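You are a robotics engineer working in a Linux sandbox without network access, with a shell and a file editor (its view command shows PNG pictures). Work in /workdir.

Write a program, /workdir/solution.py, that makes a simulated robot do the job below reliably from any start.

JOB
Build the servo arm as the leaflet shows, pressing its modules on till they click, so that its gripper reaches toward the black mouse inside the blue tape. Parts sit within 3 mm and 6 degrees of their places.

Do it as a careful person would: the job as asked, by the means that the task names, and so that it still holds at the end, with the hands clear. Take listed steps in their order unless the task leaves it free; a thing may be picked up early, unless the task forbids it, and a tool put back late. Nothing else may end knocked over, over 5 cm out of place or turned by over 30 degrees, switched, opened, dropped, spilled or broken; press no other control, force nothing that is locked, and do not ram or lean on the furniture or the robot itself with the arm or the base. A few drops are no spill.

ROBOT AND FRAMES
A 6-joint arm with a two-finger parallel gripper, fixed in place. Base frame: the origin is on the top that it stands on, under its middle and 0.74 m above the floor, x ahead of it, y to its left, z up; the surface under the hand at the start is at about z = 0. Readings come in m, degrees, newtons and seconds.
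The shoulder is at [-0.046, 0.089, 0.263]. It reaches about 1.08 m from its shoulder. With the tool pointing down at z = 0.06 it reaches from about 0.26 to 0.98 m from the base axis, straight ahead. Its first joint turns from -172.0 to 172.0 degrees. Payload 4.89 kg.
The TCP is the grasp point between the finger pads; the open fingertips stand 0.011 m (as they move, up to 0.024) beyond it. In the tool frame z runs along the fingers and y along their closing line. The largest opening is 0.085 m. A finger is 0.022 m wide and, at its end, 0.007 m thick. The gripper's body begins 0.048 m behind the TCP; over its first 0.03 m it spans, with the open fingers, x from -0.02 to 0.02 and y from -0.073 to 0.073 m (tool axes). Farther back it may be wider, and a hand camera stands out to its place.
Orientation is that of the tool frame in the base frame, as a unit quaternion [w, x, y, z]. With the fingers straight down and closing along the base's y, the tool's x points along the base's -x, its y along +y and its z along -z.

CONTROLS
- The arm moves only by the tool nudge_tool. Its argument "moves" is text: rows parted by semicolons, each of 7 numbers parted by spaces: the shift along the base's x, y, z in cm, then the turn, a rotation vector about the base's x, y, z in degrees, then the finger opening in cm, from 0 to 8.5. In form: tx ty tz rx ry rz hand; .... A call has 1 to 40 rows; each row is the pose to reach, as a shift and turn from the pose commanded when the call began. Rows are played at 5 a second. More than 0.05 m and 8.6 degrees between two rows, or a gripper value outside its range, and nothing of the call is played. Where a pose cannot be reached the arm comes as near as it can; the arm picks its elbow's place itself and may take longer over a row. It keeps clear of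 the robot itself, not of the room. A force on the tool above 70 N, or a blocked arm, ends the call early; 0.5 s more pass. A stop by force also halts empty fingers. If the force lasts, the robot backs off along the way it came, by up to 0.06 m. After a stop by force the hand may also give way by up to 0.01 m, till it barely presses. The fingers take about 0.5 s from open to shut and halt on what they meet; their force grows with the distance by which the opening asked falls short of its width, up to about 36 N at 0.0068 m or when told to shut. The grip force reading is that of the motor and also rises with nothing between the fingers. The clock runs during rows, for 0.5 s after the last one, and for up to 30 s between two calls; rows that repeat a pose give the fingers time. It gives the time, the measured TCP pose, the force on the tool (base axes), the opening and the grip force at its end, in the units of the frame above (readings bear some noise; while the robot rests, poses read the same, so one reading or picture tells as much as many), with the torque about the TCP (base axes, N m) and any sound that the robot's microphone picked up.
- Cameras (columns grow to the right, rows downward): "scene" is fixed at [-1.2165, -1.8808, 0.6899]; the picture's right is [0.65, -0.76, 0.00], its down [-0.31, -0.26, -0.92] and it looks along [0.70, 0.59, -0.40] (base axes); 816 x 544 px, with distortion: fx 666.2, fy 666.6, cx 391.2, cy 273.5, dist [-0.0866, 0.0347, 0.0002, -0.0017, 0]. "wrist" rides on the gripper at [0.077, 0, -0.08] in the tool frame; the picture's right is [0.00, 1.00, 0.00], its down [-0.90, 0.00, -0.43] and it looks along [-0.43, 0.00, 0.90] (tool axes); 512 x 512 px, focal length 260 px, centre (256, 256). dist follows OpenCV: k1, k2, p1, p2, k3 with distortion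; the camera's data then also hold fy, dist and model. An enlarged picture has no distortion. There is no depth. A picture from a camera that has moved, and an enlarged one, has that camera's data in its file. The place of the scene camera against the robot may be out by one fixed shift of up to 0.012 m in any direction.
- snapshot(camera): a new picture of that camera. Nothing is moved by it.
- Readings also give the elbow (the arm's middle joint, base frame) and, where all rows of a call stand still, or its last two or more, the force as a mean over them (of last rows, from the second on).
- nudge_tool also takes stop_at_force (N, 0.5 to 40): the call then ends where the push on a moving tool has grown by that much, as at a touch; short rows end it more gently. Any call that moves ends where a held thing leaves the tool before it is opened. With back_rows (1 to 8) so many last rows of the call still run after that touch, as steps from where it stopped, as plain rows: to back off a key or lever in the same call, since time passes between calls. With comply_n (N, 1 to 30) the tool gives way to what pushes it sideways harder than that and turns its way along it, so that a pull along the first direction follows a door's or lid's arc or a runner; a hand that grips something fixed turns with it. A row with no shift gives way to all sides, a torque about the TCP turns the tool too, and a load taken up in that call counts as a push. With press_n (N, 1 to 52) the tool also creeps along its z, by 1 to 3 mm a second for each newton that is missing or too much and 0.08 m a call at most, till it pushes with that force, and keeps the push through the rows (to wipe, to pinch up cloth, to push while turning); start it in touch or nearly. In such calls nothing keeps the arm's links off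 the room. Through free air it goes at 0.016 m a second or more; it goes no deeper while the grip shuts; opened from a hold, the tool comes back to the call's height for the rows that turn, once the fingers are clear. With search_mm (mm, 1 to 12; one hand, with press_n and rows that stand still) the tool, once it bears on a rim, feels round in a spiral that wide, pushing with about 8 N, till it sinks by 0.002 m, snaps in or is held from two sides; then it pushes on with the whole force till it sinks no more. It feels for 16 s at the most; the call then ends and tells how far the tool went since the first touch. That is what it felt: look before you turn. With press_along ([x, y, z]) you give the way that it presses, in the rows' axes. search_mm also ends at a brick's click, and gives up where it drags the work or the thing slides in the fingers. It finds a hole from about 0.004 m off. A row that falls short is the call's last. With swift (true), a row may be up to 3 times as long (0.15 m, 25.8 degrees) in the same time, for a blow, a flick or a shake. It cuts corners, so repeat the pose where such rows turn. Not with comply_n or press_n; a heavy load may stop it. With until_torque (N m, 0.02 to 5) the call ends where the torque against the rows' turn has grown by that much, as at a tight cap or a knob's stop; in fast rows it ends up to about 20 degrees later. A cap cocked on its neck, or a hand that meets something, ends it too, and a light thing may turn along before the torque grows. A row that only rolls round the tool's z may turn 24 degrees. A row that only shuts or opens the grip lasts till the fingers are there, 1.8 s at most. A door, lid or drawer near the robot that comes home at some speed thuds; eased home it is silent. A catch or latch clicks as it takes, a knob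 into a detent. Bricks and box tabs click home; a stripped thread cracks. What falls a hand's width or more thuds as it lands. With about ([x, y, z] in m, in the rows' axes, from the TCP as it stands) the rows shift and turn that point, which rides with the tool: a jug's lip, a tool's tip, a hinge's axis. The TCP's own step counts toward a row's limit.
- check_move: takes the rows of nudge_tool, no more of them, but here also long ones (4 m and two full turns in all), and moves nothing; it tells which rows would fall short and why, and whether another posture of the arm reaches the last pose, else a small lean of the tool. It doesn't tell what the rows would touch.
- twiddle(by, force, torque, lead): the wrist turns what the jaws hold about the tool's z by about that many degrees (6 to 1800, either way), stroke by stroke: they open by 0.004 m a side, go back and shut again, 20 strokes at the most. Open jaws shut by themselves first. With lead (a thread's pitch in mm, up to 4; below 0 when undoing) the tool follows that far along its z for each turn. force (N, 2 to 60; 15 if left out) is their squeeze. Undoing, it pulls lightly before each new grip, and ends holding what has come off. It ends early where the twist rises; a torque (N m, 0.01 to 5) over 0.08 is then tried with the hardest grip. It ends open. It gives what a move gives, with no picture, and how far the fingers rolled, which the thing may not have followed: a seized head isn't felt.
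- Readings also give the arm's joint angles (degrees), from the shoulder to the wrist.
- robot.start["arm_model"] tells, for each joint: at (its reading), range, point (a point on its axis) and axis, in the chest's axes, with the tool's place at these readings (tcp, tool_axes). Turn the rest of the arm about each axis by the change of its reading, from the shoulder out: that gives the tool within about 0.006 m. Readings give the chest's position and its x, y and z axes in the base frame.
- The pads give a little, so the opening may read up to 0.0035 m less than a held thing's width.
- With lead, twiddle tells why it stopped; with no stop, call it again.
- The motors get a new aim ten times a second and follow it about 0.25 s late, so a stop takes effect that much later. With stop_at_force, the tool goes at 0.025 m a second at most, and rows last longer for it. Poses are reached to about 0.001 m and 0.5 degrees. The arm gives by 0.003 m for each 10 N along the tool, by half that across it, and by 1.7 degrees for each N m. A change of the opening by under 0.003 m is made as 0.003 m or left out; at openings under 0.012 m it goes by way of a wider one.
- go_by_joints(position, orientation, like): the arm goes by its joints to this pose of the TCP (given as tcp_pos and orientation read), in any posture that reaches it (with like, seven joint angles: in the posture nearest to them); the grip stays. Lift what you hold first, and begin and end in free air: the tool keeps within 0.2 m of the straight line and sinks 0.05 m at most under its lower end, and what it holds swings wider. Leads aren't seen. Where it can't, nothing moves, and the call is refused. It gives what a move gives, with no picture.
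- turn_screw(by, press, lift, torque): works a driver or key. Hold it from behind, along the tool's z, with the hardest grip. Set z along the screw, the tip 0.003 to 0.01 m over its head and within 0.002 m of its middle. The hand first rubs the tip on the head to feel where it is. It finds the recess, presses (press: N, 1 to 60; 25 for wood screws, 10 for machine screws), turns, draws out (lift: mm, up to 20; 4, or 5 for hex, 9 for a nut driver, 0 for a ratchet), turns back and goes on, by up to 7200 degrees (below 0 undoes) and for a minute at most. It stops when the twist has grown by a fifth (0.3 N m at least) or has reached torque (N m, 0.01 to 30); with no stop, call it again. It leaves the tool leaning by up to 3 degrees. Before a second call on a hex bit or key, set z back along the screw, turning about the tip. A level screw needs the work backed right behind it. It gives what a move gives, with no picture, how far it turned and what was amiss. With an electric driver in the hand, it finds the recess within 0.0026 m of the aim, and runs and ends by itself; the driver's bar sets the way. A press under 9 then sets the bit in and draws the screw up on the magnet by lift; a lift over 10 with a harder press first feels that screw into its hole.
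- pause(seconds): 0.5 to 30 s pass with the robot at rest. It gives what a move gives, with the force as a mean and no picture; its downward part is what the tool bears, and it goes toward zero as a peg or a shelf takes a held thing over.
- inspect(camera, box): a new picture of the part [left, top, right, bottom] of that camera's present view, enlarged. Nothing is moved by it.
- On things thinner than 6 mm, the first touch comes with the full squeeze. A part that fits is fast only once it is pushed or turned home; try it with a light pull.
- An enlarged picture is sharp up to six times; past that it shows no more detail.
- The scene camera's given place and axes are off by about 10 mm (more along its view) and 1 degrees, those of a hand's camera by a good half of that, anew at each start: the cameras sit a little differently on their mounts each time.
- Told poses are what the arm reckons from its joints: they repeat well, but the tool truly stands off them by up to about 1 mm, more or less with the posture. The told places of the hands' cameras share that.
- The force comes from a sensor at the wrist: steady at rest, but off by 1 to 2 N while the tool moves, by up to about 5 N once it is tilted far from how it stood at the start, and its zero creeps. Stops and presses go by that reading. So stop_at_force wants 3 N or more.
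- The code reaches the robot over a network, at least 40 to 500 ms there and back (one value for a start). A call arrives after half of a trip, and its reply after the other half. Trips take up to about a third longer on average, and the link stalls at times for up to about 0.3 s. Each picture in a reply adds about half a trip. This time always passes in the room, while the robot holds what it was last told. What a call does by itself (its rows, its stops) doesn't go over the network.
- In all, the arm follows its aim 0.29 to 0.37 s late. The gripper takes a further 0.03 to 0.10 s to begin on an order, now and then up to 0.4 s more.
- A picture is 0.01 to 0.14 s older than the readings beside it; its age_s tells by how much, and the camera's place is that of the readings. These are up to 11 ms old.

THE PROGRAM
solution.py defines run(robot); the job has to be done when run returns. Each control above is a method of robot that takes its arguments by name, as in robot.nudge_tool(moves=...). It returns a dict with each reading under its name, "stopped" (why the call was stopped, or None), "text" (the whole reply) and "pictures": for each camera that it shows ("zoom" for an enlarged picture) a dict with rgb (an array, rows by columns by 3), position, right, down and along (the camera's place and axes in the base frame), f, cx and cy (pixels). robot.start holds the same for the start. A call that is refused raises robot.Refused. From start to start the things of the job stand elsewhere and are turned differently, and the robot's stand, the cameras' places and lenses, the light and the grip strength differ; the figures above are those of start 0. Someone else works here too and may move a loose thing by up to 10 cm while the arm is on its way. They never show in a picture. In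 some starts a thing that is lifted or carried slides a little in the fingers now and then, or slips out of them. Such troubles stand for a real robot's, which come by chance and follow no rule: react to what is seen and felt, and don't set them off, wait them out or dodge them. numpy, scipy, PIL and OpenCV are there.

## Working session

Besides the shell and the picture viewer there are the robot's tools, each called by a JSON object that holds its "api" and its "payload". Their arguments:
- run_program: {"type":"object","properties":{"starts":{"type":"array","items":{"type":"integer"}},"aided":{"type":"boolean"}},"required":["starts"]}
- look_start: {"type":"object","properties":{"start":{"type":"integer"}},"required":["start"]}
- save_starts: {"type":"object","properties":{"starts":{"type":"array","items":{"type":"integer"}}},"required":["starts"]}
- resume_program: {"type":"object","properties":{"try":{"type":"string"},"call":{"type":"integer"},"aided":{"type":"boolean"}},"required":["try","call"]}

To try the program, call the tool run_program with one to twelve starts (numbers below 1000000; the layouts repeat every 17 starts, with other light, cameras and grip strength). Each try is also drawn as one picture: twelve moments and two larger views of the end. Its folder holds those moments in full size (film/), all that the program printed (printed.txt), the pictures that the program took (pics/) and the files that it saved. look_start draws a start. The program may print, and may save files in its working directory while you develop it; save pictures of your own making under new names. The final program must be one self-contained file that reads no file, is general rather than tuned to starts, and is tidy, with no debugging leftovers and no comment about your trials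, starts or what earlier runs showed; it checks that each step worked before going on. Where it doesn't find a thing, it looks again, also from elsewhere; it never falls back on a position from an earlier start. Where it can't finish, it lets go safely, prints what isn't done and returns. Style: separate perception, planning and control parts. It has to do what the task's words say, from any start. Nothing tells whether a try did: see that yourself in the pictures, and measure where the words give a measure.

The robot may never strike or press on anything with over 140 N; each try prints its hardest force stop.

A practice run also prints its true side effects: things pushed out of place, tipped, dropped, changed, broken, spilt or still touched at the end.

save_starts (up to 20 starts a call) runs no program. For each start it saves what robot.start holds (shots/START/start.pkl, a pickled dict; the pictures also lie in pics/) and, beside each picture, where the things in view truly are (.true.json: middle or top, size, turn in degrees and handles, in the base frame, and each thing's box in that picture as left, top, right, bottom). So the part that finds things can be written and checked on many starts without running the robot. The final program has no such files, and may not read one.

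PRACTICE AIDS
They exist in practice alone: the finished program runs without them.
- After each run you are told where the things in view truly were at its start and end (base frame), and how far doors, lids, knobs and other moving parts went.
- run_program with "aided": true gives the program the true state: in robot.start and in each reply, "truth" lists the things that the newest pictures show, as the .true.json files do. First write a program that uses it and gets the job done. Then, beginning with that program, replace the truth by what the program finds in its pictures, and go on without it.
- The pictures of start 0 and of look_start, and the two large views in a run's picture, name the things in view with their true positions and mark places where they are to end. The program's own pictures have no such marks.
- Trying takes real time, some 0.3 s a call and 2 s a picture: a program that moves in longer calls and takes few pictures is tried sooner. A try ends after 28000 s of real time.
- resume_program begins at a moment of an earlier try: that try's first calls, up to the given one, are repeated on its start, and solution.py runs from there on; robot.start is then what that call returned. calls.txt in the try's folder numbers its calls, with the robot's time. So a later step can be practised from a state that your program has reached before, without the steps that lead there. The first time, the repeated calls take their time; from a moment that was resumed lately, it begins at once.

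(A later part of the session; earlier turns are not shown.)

```bash
cd /workdir; ls; wc -l src/*.py dev/*.py; cat src/10_geometry.py src/20_kit.py
```

```text
dev
layouts.txt
pics
runs
shots
solution.py
src
start0
  166 src/10_geometry.py
  163 src/20_kit.py
  245 src/30_edges.py
  310 src/40_planning.py
   99 src/50_control.py
   85 dev/aided.py
   88 dev/base.py
   78 dev/fit0.py
   23 dev/models0.py
   12 dev/mont.py
   24 dev/mouse.py
   15 dev/t1.py
   33 dev/t2.py
   20 dev/t2b.py
   16 dev/t3.py
 1377 total
"""Builds the servo arm kit on its base board, in the order of its leaflet.

Lengths are in mm and angles in degrees; poses are 4 x 4 matrices in the robot's base frame.
The file has five parts: geometry, the kit's description, perception, planning and control.
"""
import functools
import itertools
from dataclasses import dataclass, field

import cv2
import numpy as np
from scipy import ndimage, sparse
from scipy.spatial import ConvexHull
from scipy.spatial.transform import Rotation


# ======================================================================================
# Geometry
# ======================================================================================

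def turn(vector):
    """Rotation matrix of a rotation vector."""
    return cv2.Rodrigues(np.radians(np.asarray(vector, float)))[0]


def turn_of(matrix):
    """Rotation vector of a rotation matrix, or of a pose."""
    return Rotation.from_matrix(matrix[:3, :3]).as_rotvec(degrees=True)


def pose(place=(0, 0, 0), rotation=None, yaw=0.0):
    result = np.eye(4)
    result[:3, :3] = turn((0, 0, yaw)) if rotation is None else rotation
    result[:3, 3] = place
    return result


def small_pose(six):
    """Pose from a shift and a rotation vector."""
    return pose(six[:3], turn(six[3:]))


def inverse(frame):
    return pose(-frame[:3, :3].T @ frame[:3, 3], frame[:3, :3].T)


def apply(frame, points):
    return np.asarray(points, float) @ frame[:3, :3].T + frame[:3, 3]


def shifted(frame, shift):
    return pose(frame[:3, 3] + shift, frame[:3, :3])


def yaw_of(frame):
    return np.degrees(np.arctan2(frame[1, 0], frame[0, 0]))


def heading(angle):
    return np.array([np.cos(np.radians(angle)), np.sin(np.radians(angle)), 0.0])


def wrap(angle, period=360.0):
    return (angle + period / 2) % period - period / 2


def unit(vector):
    vector = np.asarray(vector, float)
    return vector / (np.linalg.norm(vector, axis=-1, keepdims=True) + 1e-12)


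def difference(first, second):
    """Distance and angle between two poses."""
    step = inverse(first) @ second
    return np.linalg.norm(step[:3, 3]), np.linalg.norm(turn_of(step))


class Solid:
    """A convex piece of one material: the hull of some points."""

    def __init__(self, material, points):
        points = np.asarray(points, float)
        hull = ConvexHull(points)
        _, first, face = np.unique(np.round(hull.equations, 5) + 0.0, axis=0,
                                   return_index=True, return_inverse=True)
        self.material = material
        self.points = points[hull.vertices]
        self.planes = hull.equations[first]
        self.low, self.high = points.min(0), points.max(0)
        ends, sides = [], []
        for index, (corners, neighbours) in enumerate(zip(hull.simplices, hull.neighbors)):
            for k, other in enumerate(neighbours):
                if other > index and face[other] != face[index]:
                    ends.append(points[np.delete(corners, k)])
                    sides.append((face[index], face[other]))
        self.edges, self.sides = np.array(ends), np.array(sides)

    def depth(self, origin, rays):
        """How far each ray goes till it meets the solid; infinite where it misses."""
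        slope = rays @ self.planes[:, :3].T
        slope[np.abs(slope) < 1e-9] = 1e-9
        reach = -(self.planes[:, :3] @ origin + self.planes[:, 3]) / slope
        enter = np.where(slope < 0, reach, -np.inf).max(1)
        leave = np.where(slope > 0, reach, np.inf).min(1)
        return np.where((enter < leave) & (enter > 0), enter, np.inf)

    def gap(self, points):
        """Distance of points from the solid, never too large; below zero inside it."""
        outside = np.maximum(self.low - points, points - self.high)
        to_box = np.linalg.norm(np.maximum(outside, 0), axis=1) + np.minimum(outside.max(1), 0)
        return np.maximum(to_box, (points @ self.planes[:, :3].T + self.planes[:, 3]).max(1))


def span(extent):
    """A pair of bounds; a single number is a width about zero."""
    return (-extent / 2, extent / 2) if np.isscalar(extent) else extent


def box(material, x, y, z, bevel=0.0):
    """A block, with all its edges cut back by the bevel."""
    bounds = np.array([span(x), span(y), span(z)], float)
    points = []
    for axis in range(3 if bevel else 1):
        cut = bounds + np.where(np.arange(3) == axis, 0, bevel)[:, None] * [1, -1]
        points += itertools.product(*cut)
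    return Solid(material, points)


def peg(x, y, wide, long, foot, height=9.0):
    """A white peg with a chamfered top."""
    rings = ((0, foot), (0, foot + height - 1.2), (1.2, foot + height))
    return Solid('white', [(x + i * (wide / 2 - cut), y + j * (long / 2 - cut), z)
                           for cut, z in rings for i in (-1, 1) for j in (-1, 1)])


def round_solid(material, centre, profile, axis=2, sides=32):
    """A turned piece; the profile lists (radius, place along the axis)."""
    angles = np.arange(sides) * 2 * np.pi / sides
    order = {0: [2, 0, 1], 1: [0, 2, 1], 2: [0, 1, 2]}[axis]
    points = [(centre[0] + radius * np.cos(a), centre[1] + radius * np.sin(a), along)
              for radius, along in profile for a in angles]
    return Solid(material, np.array(points)[:, order])


def cylinder(material, centre, radius, along, axis=2, sides=32):
    return round_solid(material, centre, [(radius, end) for end in span(along)], axis, sides)


class Shape:
    """A rigid thing made of solids."""

    def __init__(self, *solids):
        self.solids = solids
        self.points = np.concatenate([solid.points for solid in solids])
        self.low, self.high = self.points.min(0), self.points.max(0)
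        self.middle = (self.low + self.high) / 2
        self.radius = np.linalg.norm(self.points - self.middle, axis=1).max()

    def cast(self, origin, rays):
        """Depth and number of the first solid on each ray; the number is -1 on a miss."""
        depths = np.array([solid.depth(origin, rays) for solid in self.solids])
        nearest = depths.min(0)
        return nearest, np.where(np.isfinite(nearest), depths.argmin(0), -1)

    def gap(self, points):
        return np.min([solid.gap(points) for solid in self.solids], axis=0)


# ======================================================================================
# The kit, the things round it and the robot's hand
# ======================================================================================

@dataclass(frozen=True)
class Pinch:
    """A place where a part can be held, in the part's own frame."""
    closing: tuple          # the line along which the fingers close
    point: tuple            # midway between the two faces that they meet
    width: float
    depth: float            # how far the fingertips reach past the point
    seats: bool = True      # whether the part may be pressed home in this hold


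@dataclass(frozen=True)
class Part:
    """A loose part. Its frame lies in its underside, with the axes of the board when built in."""
    shape: Shape
    seat: tuple             # where its frame goes, in the board's frame
    mate: tuple             # the middle of its socket or plug, in its own frame
    travel: float           # how far it slides on from the first touch till it is home
    period: float           # the least turn after which it looks and fits the same
    pinches: tuple
    clicks: bool = True
    keyed_unseen: bool = False


X, Y, Z = (1, 0, 0), (0, 1, 0), (0, 0, 1)
DECK = 13.7                 # the board's top over the table
COLUMN = (75.0, 35.0)       # the axis of the arm on the board


def all_round(height, width, depth):
    return tuple(Pinch(tuple(heading(a)), (0, 0, height), width, depth) for a in range(0, 180, 15))


def joint_servo(body, label):
    return Shape(box('black', 30, 32, (0, 12.5)), box(body, (-9, 29.8), 33.6, (12.5, 32.3), 0.6),
                 box(label, (12.3, 28.2), 26, (32.3, 32.4)), box('metal', 22, 41.5, (35, 38)),
                 box('metal', 16, (18.3, 20.7), (14, 35)), box('metal', 16, (-20.7, -18.3), (14, 35)),
                 peg(0, 0, 12, 18, 38, 10))


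def gripper_jaw(side):
    bend = [(x, side * (y + t), z) for x in (-8, 8) for t in (0, 2.5) for y, z in ((14, 66), (25, 36))]
    return (box('metal', 16, sorted((14 * side, 16.5 * side)), (66, 96)), Solid('metal', bend),
            box('metal', 16, sorted((25 * side, 27.5 * side)), (16, 36)),
            box('tan', 17.5, sorted((23.5 * side, 28.5 * side)), (0, 16)))


def mouse_shape():
    stations = [(-46, 6, 8), (-44, 13, 11), (-39, 19.5, 16), (-31, 23.3, 21.5), (-21, 24.7, 26.5),
                (-6, 24.3, 30.7), (7, 25.3, 32), (19, 26, 31), (30, 23.8, 27.3), (38, 19, 21.5),
                (44, 11.5, 13), (46, 5, 8)]
    angles = np.radians([0, 25, 50, 72])
    rings = [[(x, side * half * np.cos(a), z) for side in (-1, 1) for a, z in
              [(0, 0)] + [(a, high * (0.4 + 0.61 * np.sin(a))) for a in angles]]
             for x, half, high in stations]
    return Shape(Solid('gloss', np.concatenate(rings[:6])), Solid('gloss', np.concatenate(rings[5:])),
                 cylinder('wheel', (-28, 20.5), 7, 6, axis=1, sides=12))


JOINT_PINCHES = (Pinch(Y, (0, 0, 31), 41.5, 5), Pinch(Y, (21, 0, 23), 33.6, 7, False),
                 Pinch(X, (0, 0, 43), 12, 4, False), Pinch(X, (0, 0, 6), 30, 4, False),
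                 Pinch(Z, (0, 0, 24), 48, 6, False))

PARTS = {
    'battery': Part(
        Shape(box('blue', 49.5, 33.5, (0, 25.5), 1.2)), (-5, -48, DECK + 2), (0, 0, 0), 10, 180,
        (Pinch(Y, (0, 0, 19), 34, 6), Pinch(X, (0, 0, 19), 50, 6), Pinch(Z, (0, 0, 13), 26, 6, False))),
    'mouse': Part(
        mouse_shape(), (-85, 35, DECK), (0, 0, 0), 0, 360, (Pinch(Y, (4, 0, 12), 51, 8),), clicks=False),
    'stop button': Part(
        Shape(cylinder('yellow', (0, 0), 14.9, (0, 14.5)), cylinder('black', (0, 0), 8, (14.5, 19), sides=12),
              round_solid('red', (0, 0), [(13, 19), (13, 23.2), (9, 25.2), (3, 26.3)])),
        (-85, -48, DECK + 2.5), (0, 0, 0), 10, 15, all_round(9, 30, 6)[:1], keyed_unseen=True),
    'controller': Part(
        Shape(box('black', 60, 46, (0, 12)), box('green', 59.4, 45.4, (12, 13)),
              box('blue', (15, 27), (2, 19), (13, 23)), box('black', (-8, 4), 12, (13, 14.7)),
              cylinder('black', (20, -12), 4, (13, 23), sides=12), box('metal', (-30, -21), (-16, -8), (13, 17)),
              *[box('black', (x - 3.7, x + 3.7), (13, 20.5), (13, 16.5)) for x in (-22, -12, -2, 8)]),
        (78, -48, DECK + 2.5), (0, 0, 0), 10, 360,
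        (Pinch(Y, (0, 0, 8), 46, 5.5), Pinch(X, (0, 0, 8), 60, 5.5), Pinch(Z, (-4, 0, 7.5), 15, 4, False))),
    'base servo': Part(
        Shape(box('black', 39.6, 19.6, (0, 36), 0.6), box('black', (-26.6, -19.8), 18, (24.5, 27)),
              box('black', (19.8, 26.6), 18, (24.5, 27)), cylinder('black', (10, 0), 7.5, (36, 38), sides=16),
              peg(10, 0, 8, 8, 38, 9.5), box('red', (-16, -2), 14.6, (36, 36.1)),
              box('red', 26, (-9.9, -9.8), (27.5, 35))),
        (COLUMN[0] - 10, COLUMN[1], DECK), (0, 0, 0), 23.5, 360,
        (Pinch(Y, (0, 0, 31), 20, 4.5), Pinch(X, (0, 0, 32), 40, 3), Pinch(Z, (-8, 0, 18), 36, 6, False))),
    'turntable': Part(
        Shape(cylinder('black', (0, 0), 28, (0, 13)), peg(0, 0, 12, 18, 13, 10)),
        (*COLUMN, DECK + 38), (0, 0, 0), 9.5, 180,
        all_round(7, 56, 5) + (Pinch(X, (0, 0, 18), 12, 4, False), Pinch(Y, (0, 0, 18), 18, 4, False),
                               Pinch(Z, (0, 0, 11.5), 23, 4, False))),
    'shoulder servo': Part(joint_servo('black', 'red'), (*COLUMN, DECK + 51), (0, 0, 0), 10, 360, JOINT_PINCHES),
    'upper arm link': Part(
        Shape(box('black', 26, 32, (0, 13)), box('black', 24, (13, 16), (13, 60)),
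              box('black', 24, (-16, -13), (13, 60)), box('black', 26, 32, (60, 68)), peg(0, 0, 12, 18, 68, 10),
              cylinder('metal', (0, 37), 2.5, 26, axis=1, sides=12)),
        (*COLUMN, DECK + 89), (0, 0, 0), 10, 180,
        (Pinch(Y, (0, 0, 52), 32, 9), Pinch(X, (0, 0, 62), 26, 10))),
    'elbow servo': Part(joint_servo('blue', 'black'), (*COLUMN, DECK + 157), (0, 0, 0), 10, 360, JOINT_PINCHES),
    'forearm': Part(
        Shape(box('black', (-83, -59.2), 27.8, (0, 15)), peg(-71, 0, 12, 18, 15, 10),
              cylinder('metal', (0, 7.5), 6, (-59.2, 25.2), axis=0, sides=16),
              box('black', (25.2, 83), 27.8, (0, 15)), peg(69, 0, 12, 12, 15, 10)),
        (COLUMN[0] - 39, COLUMN[1], DECK + 195), (39, 0, 0), 10, 360,
        (Pinch(Y, (39, 0, 8), 28, 5.5), Pinch(Y, (8, 0, 7.5), 12, 5, False), Pinch(Y, (70, 0, 8), 28, 5.5, False),
         Pinch(Y, (-71, 0, 8), 28, 5.5, False), Pinch(Z, (39, 0, 7.5), 15, 6, False))),
    'counterweight': Part(
        Shape(box('steel', 28, 28, (0, 15.6))), (COLUMN[0] + 30, COLUMN[1], DECK + 210), (0, 0, 0), 10, 90,
        (Pinch(Y, (0, 0, 9), 28, 6.5), Pinch(Z, (0, 0, 8), 16, 6, False))),
    'wrist servo': Part(
        Shape(box('black', (13, 37), 27.8, (43, 56)), box('black', (-11, 13), 27.8, (48, 56)),
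              peg(3, 0, 8, 8, 56, 9.5), box('black', 19.8, 33.8, (4.5, 47), 0.6),
              box('metal', (-37, 9), 23.6, (0, 4)), peg(-25, 0, 12, 18, 4, 10)),
        (-60, COLUMN[1], DECK + 167), (25, 0, 43), 10, 360,
        (Pinch(Y, (25, 0, 50), 28, 5), Pinch(Y, (0, 0, 36), 34, 8, False), Pinch(X, (0, 0, 28), 20, 8, False))),
    'gripper': Part(
        Shape(box('black', 22, 28, (85, 98)), box('blue', 12.3, 23, (98, 119), 0.6), *gripper_jaw(1), *gripper_jaw(-1)),
        (-85, COLUMN[1], DECK + 86), (0, 0, 85), 10, 180,
        (Pinch(Y, (0, 0, 111), 23, 7.5), Pinch(Y, (0, 0, 91), 33, 6, False), Pinch(X, (0, 0, 92), 22, 6, False))),
    'camera': Part(
        Shape(box('white', (-6, 12), 24, (0, 25.7)), cylinder('black', (0, 17.3), 6.7, (-12, -6), axis=0, sides=16)),
        (-60, COLUMN[1], DECK + 223), (3, 0, 0), 9.5, 360,
        (Pinch(Y, (3, 0, 14), 24, 8), Pinch(Z, (3, 0, 13), 26, 6, False), Pinch(X, (0, 0, 17), 24, 6, False))),
}

BOARD = Shape(
    box('wood', 280, 170, (DECK - 12, DECK), 0.5), cylinder('black', COLUMN, 42, (DECK, DECK + 23.3)),
    *[box('tape', x, y, (DECK, DECK + 0.1)) for x, y in (((-138, -32), (-4, 4)), ((-138, -32), (66, 74)),
                                                         ((-138, -130), (4, 66)), ((-40, -32), (4, 66)))],
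    box('black', (-98.9, -71.1), (-61.9, -34.1), (DECK, DECK + 2.5)), peg(-85, -48, 12.2, 12.2, DECK + 2.5, 10.3),
    box('black', (64.1, 91.9), (-61.9, -34.1), (DECK, DECK + 2.5)), peg(78, -48, 12.2, 18.2, DECK + 2.5, 10.3),
    box('black', (-33.5, 23.5), (-68.5, -27.5), (DECK, DECK + 11.8)))

STAND = Shape(box('wood', 60, 40, (0, 8.5)), box('wood', 18, 24.5, (8.5, 87)), cylinder('wood', (0, 0), 5, (87, 93), sides=12))

LEAFLET = Shape(Solid('paper', [(x, y, z) for x in (-210, 210) for y, z in ((-96, 0), (96, 0), (45, 265))]))

DOWNWARD = np.diag([-1.0, 1.0, -1.0])
TOLD_MOUNT = pose((77, 0, -80), turn((0, -25.5, 0)) @ turn((0, 0, 90)))
FULL_OPENING = 85.0
FULL_GRIP = 0.0


def tip_reach(opening):
    """How far the fingertips stand beyond the TCP."""
    return float(np.interp(opening, [0, 12, 25, 40, 55, 70, 85.3], [24.0, 24.5, 24.0, 22.5, 19.9, 16.4, 10.9]))


def hand_boxes(opening):
    """The hand as boxes (low corner, high corner) in the tool's frame; the two pads come first."""
    half, tip = opening / 2, tip_reach(opening)
    finger = [(11, half, half + 7.5, tip - 38, tip), (8, half + 7.5, half + 14, tip - 45, tip - 5),
              (20, half + 1, half + 32, tip - 60, tip - 38)]
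    boxes = [((-x, min(s * y0, s * y1), z0), (x, max(s * y0, s * y1), z1)) for x, y0, y1, z0, z1 in finger for s in (-1, 1)]
    links = max(68, half + 32)
    boxes += [((-20, -links, -95), (20, links, tip - 60)), ((-57, -40, -160), (40, 40, -70)), ((35, -22, -135), (108, 22, -68))]
    return np.array(boxes, float)
```

```bash
cd /workdir; cat src/30_edges.py
```

```text
# ======================================================================================
# Perception
# ======================================================================================

# How the materials look, as red, green and blue over those of the table.
COLOURS = {
    'table': (1, 1, 1), 'black': (0.2, 0.2, 0.2), 'gloss': (0.2, 0.2, 0.2), 'wheel': (0.35, 0.35, 0.37),
    'white': (1.2, 1.2, 1.15), 'metal': (1, 1, 1), 'steel': (0.7, 0.7, 0.7), 'blue': (0.25, 0.45, 1.0),
    'red': (1.2, 0.3, 0.25), 'yellow': (0.9, 0.7, 0.15), 'green': (0.2, 0.6, 0.35), 'wood': (1.25, 1.0, 0.65),
    'tape': (0.4, 0.7, 1.1), 'tan': (0.8, 0.75, 0.5), 'paper': (1.2, 1.15, 1.1),
}
SHINY = ('metal', 'steel')
CREASED = ('white', 'steel')


class Lens:
    """Where the wrist camera truly sits on the tool; the calibration moves it."""

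    def __init__(self):
        self.mount = TOLD_MOUNT.copy()


class View:
    """One picture of the wrist camera, with the tool's pose and opening at that moment."""

    def __init__(self, picture, tool, opening, lens):
        self.rgb = picture['rgb']
        self.focal = picture['f']
        self.centre = np.array([picture['cx'], picture['cy']]) - 0.5
        self.size = np.array(self.rgb.shape[1::-1])
        self.tool, self.opening, self.lens = tool, opening, lens

    @property
    def frame(self):
        return self.tool @ self.lens.mount

    def smooth(self):
        return cv2.GaussianBlur(self.rgb.astype(np.float32), (0, 0), 0.8)

    def pixels(self, points):
        seen = apply(inverse(self.frame), points)
        return seen[..., :2] / np.maximum(seen[..., 2:], 1.0) * self.focal + self.centre

    def rays(self, pixels):
        """Rays through pixels, scaled to advance by one along the camera's axis."""
        return np.c_[(pixels - self.centre) / self.focal, np.ones(len(pixels))] @ self.frame[:3, :3].T

    def holds(self, pixels, margin=0):
        return ((pixels > margin) & (pixels < self.size - 1 - margin)).all(-1)

    def sample(self, image, pixels):
        grid = pixels.astype(np.float32)
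        return cv2.remap(image, grid[..., 0], grid[..., 1], cv2.INTER_LINEAR, borderMode=cv2.BORDER_REPLICATE)

    def behind_hand(self, pixels, grow=1.0):
        """How far along each pixel's ray the hand begins; infinite where it is not in the way."""
        rays = self.rays(pixels) @ self.tool[:3, :3]
        rays[np.abs(rays) < 1e-9] = 1e-9
        boxes = hand_boxes(self.opening)[:7] + np.array([-grow, grow])[:, None]
        reach = (boxes[:, :, None] - self.lens.mount[:3, 3]) / rays
        enter, leave = reach.min(1).max(2), reach.max(1).min(2)
        return np.where((enter < leave) & (enter > 0), enter, np.inf).min(0)


@dataclass
class Outline:
    """Points on the edges that a shape should show in a view."""
    points: np.ndarray      # in the base frame
    pixels: np.ndarray
    normals: np.ndarray     # across the edge, in the picture
    change: np.ndarray      # the way the colour changes along the normal; zero if unknown
    scale: float            # pixels per mm
    length: float           # mm of edge per point


def outline(view, shape, place, others=(), spacing=5.0):
    """The visible edges between unlike materials. Others are (shape, pose) that may stand in the way."""
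    eye = apply(inverse(place), view.frame[:3, 3])
    scale = view.focal / np.linalg.norm(eye - shape.middle)
    ends, owner, crease = [], [], []
    for number, solid in enumerate(shape.solids):
        facing = (solid.planes[:, :3] @ eye + solid.planes[:, 3] > 0)[solid.sides]
        square = (solid.planes[solid.sides[:, 0], :3] * solid.planes[solid.sides[:, 1], :3]).sum(1) < 0.1
        inner = facing.all(1) & square & (solid.material in CREASED)
        used = inner | (facing[:, 0] != facing[:, 1])
        ends.append(solid.edges[used])
        owner.append(np.full(used.sum(), number))
        crease.append(inner[used])
    ends, owner, crease = np.concatenate(ends), np.concatenate(owner), np.concatenate(crease)
    drawn = view.pixels(apply(place, ends))
    counts = np.minimum(np.linalg.norm(drawn[:, 1] - drawn[:, 0], axis=1) / spacing + 0.7, 200).astype(int)
    edge = np.repeat(np.arange(len(ends)), counts)
    share = (np.arange(len(edge)) - (np.cumsum(counts) - counts)[edge] + 0.5) / counts[edge]
    points = apply(place, ends[edge, 0] + share[:, None] * (ends[edge, 1] - ends[edge, 0]))
    pixels = view.pixels(points)
    inside = view.holds(pixels, 5)
    edge, points, pixels = edge[inside], points[inside], pixels[inside]
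    normals = unit(drawn[edge, 1] - drawn[edge, 0])[:, ::-1] * [-1, 1]

    rays = view.rays(np.concatenate([pixels, pixels - 1.2 * normals, pixels + 1.2 * normals]))
    depth, hit = (a.reshape(3, -1) for a in shape.cast(eye, rays @ place[:3, :3]))
    distance = apply(inverse(view.frame), points)[:, 2]
    names = np.array([solid.material for solid in shape.solids] + ['table'])
    before, after = names[hit[1]], names[hit[2]]
    visible = (depth[0] > distance - 0.4) & ((hit[1] == owner[edge]) | (hit[2] == owner[edge]))
    hand = view.behind_hand(pixels)
    visible &= (hand > distance) & (np.isinf(hand) | (hit[1:] >= 0).all(0))
    for other, there in others:
        start = apply(inverse(there), view.frame[:3, 3])
        far, which = (a.reshape(3, -1) for a in other.cast(start, rays @ there[:3, :3]))
        visible &= far[0] > distance - 1.0
        behind = np.array([solid.material for solid in other.solids] + ['table'])[which]
        before = np.where(far[1] < depth[1], behind[1], before)
        after = np.where(far[2] < depth[2], behind[2], after)
        depth = np.minimum(depth, far)
    change = np.array([np.subtract(COLOURS[b], COLOURS[a]) for a, b in zip(before, after)]).reshape(-1, 3)
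    dark = np.isin([before, after], ('black', 'gloss'))
    known = (np.linalg.norm(change, axis=1) > 0.5) & (dark.any(0) | ~np.isin([before, after], SHINY).any(0))
    keep = visible & (((before != after) & ~dark.all(0)) | crease[edge])
    return Outline(points[keep], pixels[keep], normals[keep], (unit(change) * known[:, None])[keep],
                   scale, spacing / scale)


def find_edges(view, lines, reach):
    """For each point of an outline: how many pixels off the picture's edge lies, and its contrast."""
    reach = max(3, int(reach * lines.scale))
    steps = np.arange(-reach - 2.0, reach + 3.0)
    across = lines.pixels[:, None] + steps[None, :, None] * lines.normals[:, None]
    along = (lines.normals[:, ::-1] * [1, -1])[:, None]
    profile = np.mean([view.sample(view.smooth, across + side * along) for side in (-1.5, 0, 1.5)], axis=0)
    slope = (profile[:, 2:] - profile[:, :-2]) / 2
    slope = np.where(lines.change.any(1)[:, None], (slope * lines.change[:, None]).sum(2), np.linalg.norm(slope, axis=2))
    left, mid, right = slope[:, :-2], slope[:, 1:-1], slope[:, 2:]
    steps = steps[2:-2]
    merit = np.where((mid >= left) & (mid > right), np.sqrt(np.maximum(mid, 0)), 0) * np.exp(-0.7 * (steps / reach) ** 2)
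    best = (np.arange(len(merit)), merit.argmax(1))
    fine = 0.5 * (left - right)[best] / np.minimum((left - 2 * mid + right)[best], -1e-6)
    return steps[best[1]] + np.clip(fine, -1, 1), np.where(merit[best] > 0, mid[best], 0)


def edge_equations(view, lines, reach):
    """Misses in mm, their weights, and the way each point has to move to shrink its miss."""
    if not len(lines.points):
        return np.zeros(0), np.zeros(0), np.zeros((0, 3))
    offset, contrast = find_edges(view, lines, reach)
    seen = apply(inverse(view.frame), lines.points)
    way = np.c_[lines.normals, -(lines.normals * seen[:, :2]).sum(1) / seen[:, 2]]
    weight = np.clip((contrast - 1.5) / 6, 0, 1) * lines.length / 10 / 0.15 ** 2
    return offset * seen[:, 2] / view.focal, weight, way @ view.frame[:3, :3].T


def motion_columns(points, way, about):
    """How the misses answer to a shift along, and a turn about, the axes of a frame."""
    return np.c_[way @ about[:3, :3], np.radians(np.cross(points - about[:3, 3], way) @ about[:3, :3])]


def robust_step(matrix, miss, weight, sigmas, so_far, reach):
    """Least squares step that pays little heed to outliers and keeps near the first guess."""
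    prior = np.asarray(sigmas, float) ** -2
    step = np.zeros(len(prior))
    for tolerance in np.geomspace(reach, max(reach / 4, 0.25), 6):
        trust = weight / (1 + ((miss - matrix @ step) / tolerance) ** 2) ** 2
        step = np.linalg.solve(matrix.T @ (matrix * trust[:, None]) + np.diag(prior),
                               matrix.T @ (trust * miss) - prior * so_far)
    return step


@dataclass
class Sighting:
    """A fitted pose, and for each view the share of the outline that the picture bears out."""
    place: np.ndarray
    support: np.ndarray


ON_TABLE = (20, 20, 0.25, 0.05, 0.05, 20)
POSE_NOISE = 0.25


def fit_pose(shape, place, views, sigmas=ON_TABLE, reaches=(4, 2.5, 1.5, 1, 0.8), others=(), axes=None):
    """Moves a shape till its edges meet those in the views.

    The sigmas say how freely it may shift along and turn about the given axes (else the base's).
    """
    sigmas = np.r_[sigmas, np.full(3 * len(views), POSE_NOISE if len(views) > 1 else 1e-3)]
    total = np.zeros(len(sigmas))
    for reach in reaches:
        about = pose(apply(place, shape.middle), np.eye(3) if axes is None else axes)
        rows, misses, weights = [], [], []
        for k, view in enumerate(views):
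            own = slice(6 + 3 * k, 9 + 3 * k)
            lines = outline(view, shape, shifted(place, total[own]), others)
            miss, weight, way = edge_equations(view, lines, reach)
            block = np.zeros((len(miss), len(sigmas)))
            block[:, :6], block[:, own] = motion_columns(lines.points, way, about), way
            rows.append(block), misses.append(miss), weights.append(weight)
        step = robust_step(np.concatenate(rows), np.concatenate(misses), np.concatenate(weights), sigmas, total, reach)
        total += step
        place = about @ small_pose(step[:6]) @ inverse(about) @ place
    return Sighting(place, np.array([support(view, shape, shifted(place, total[6 + 3 * k:9 + 3 * k]), others)
                                     for k, view in enumerate(views)]))


def support(view, shape, place, others=()):
    """The share of a shape's outline that a view bears out; not a number if little of it shows."""
    lines = outline(view, shape, place, others)
    if len(lines.points) < 12:
        return np.nan
    offset, contrast = find_edges(view, lines, 1.5)
    return float(np.mean((np.abs(offset) < max(0.6 * lines.scale, 0.9)) & (contrast > 2.0)))


def calibrate(lens, views, board):
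    """Finds the camera's place on the tool and the board's pose from views of the board."""
    sigmas = np.r_[30, 30, 3, 0.1, 0.1, 10, 10, 10, 10, 1, 1, 1, np.full(3 * len(views), POSE_NOISE)]
    total = np.zeros(len(sigmas))
    for reach in (7, 5, 4, 3, 2, 1.5, 1, 1):
        rows, misses, weights = [], [], []
        for k, view in enumerate(views):
            own = slice(12 + 3 * k, 15 + 3 * k)
            lines = outline(view, BOARD, shifted(board, total[own]), spacing=7)
            miss, weight, way = edge_equations(view, lines, reach)
            block = np.zeros((len(miss), len(sigmas)))
            block[:, :6] = motion_columns(lines.points, way, board)
            block[:, 6:12], block[:, own] = -motion_columns(lines.points, way, view.frame), way
            rows.append(block), misses.append(miss), weights.append(weight * 0.2)
        step = robust_step(np.concatenate(rows), np.concatenate(misses), np.concatenate(weights), sigmas, total, reach)
        total += step
        board = board @ small_pose(step[:6])
        lens.mount = lens.mount @ small_pose(step[6:12])
    return Sighting(board, np.array([support(view, BOARD, shifted(board, total[12 + 3 * k:15 + 3 * k]))
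                                     for k, view in enumerate(views)]))


def guess_mount(lens, views, boards):
    """Roughly places the camera so that the board's poses, found view by view, come to agree."""
    middles = np.array([board[:3, 3] for board in boards])
    rows = [np.c_[view.frame[:3, :3], -np.eye(3)] for view in views]
    matrix = np.r_[np.concatenate(rows), np.diag([0.05, 0.05, 0.05, 0, 0, 1])]
    wanted = np.r_[-middles.ravel(), np.zeros(6)]
    answer = np.linalg.lstsq(matrix, wanted, rcond=None)[0]
    lens.mount = lens.mount @ pose(answer[:3])
    return pose(answer[3:], yaw=yaw_of(np.sum(boards, axis=0)))
```

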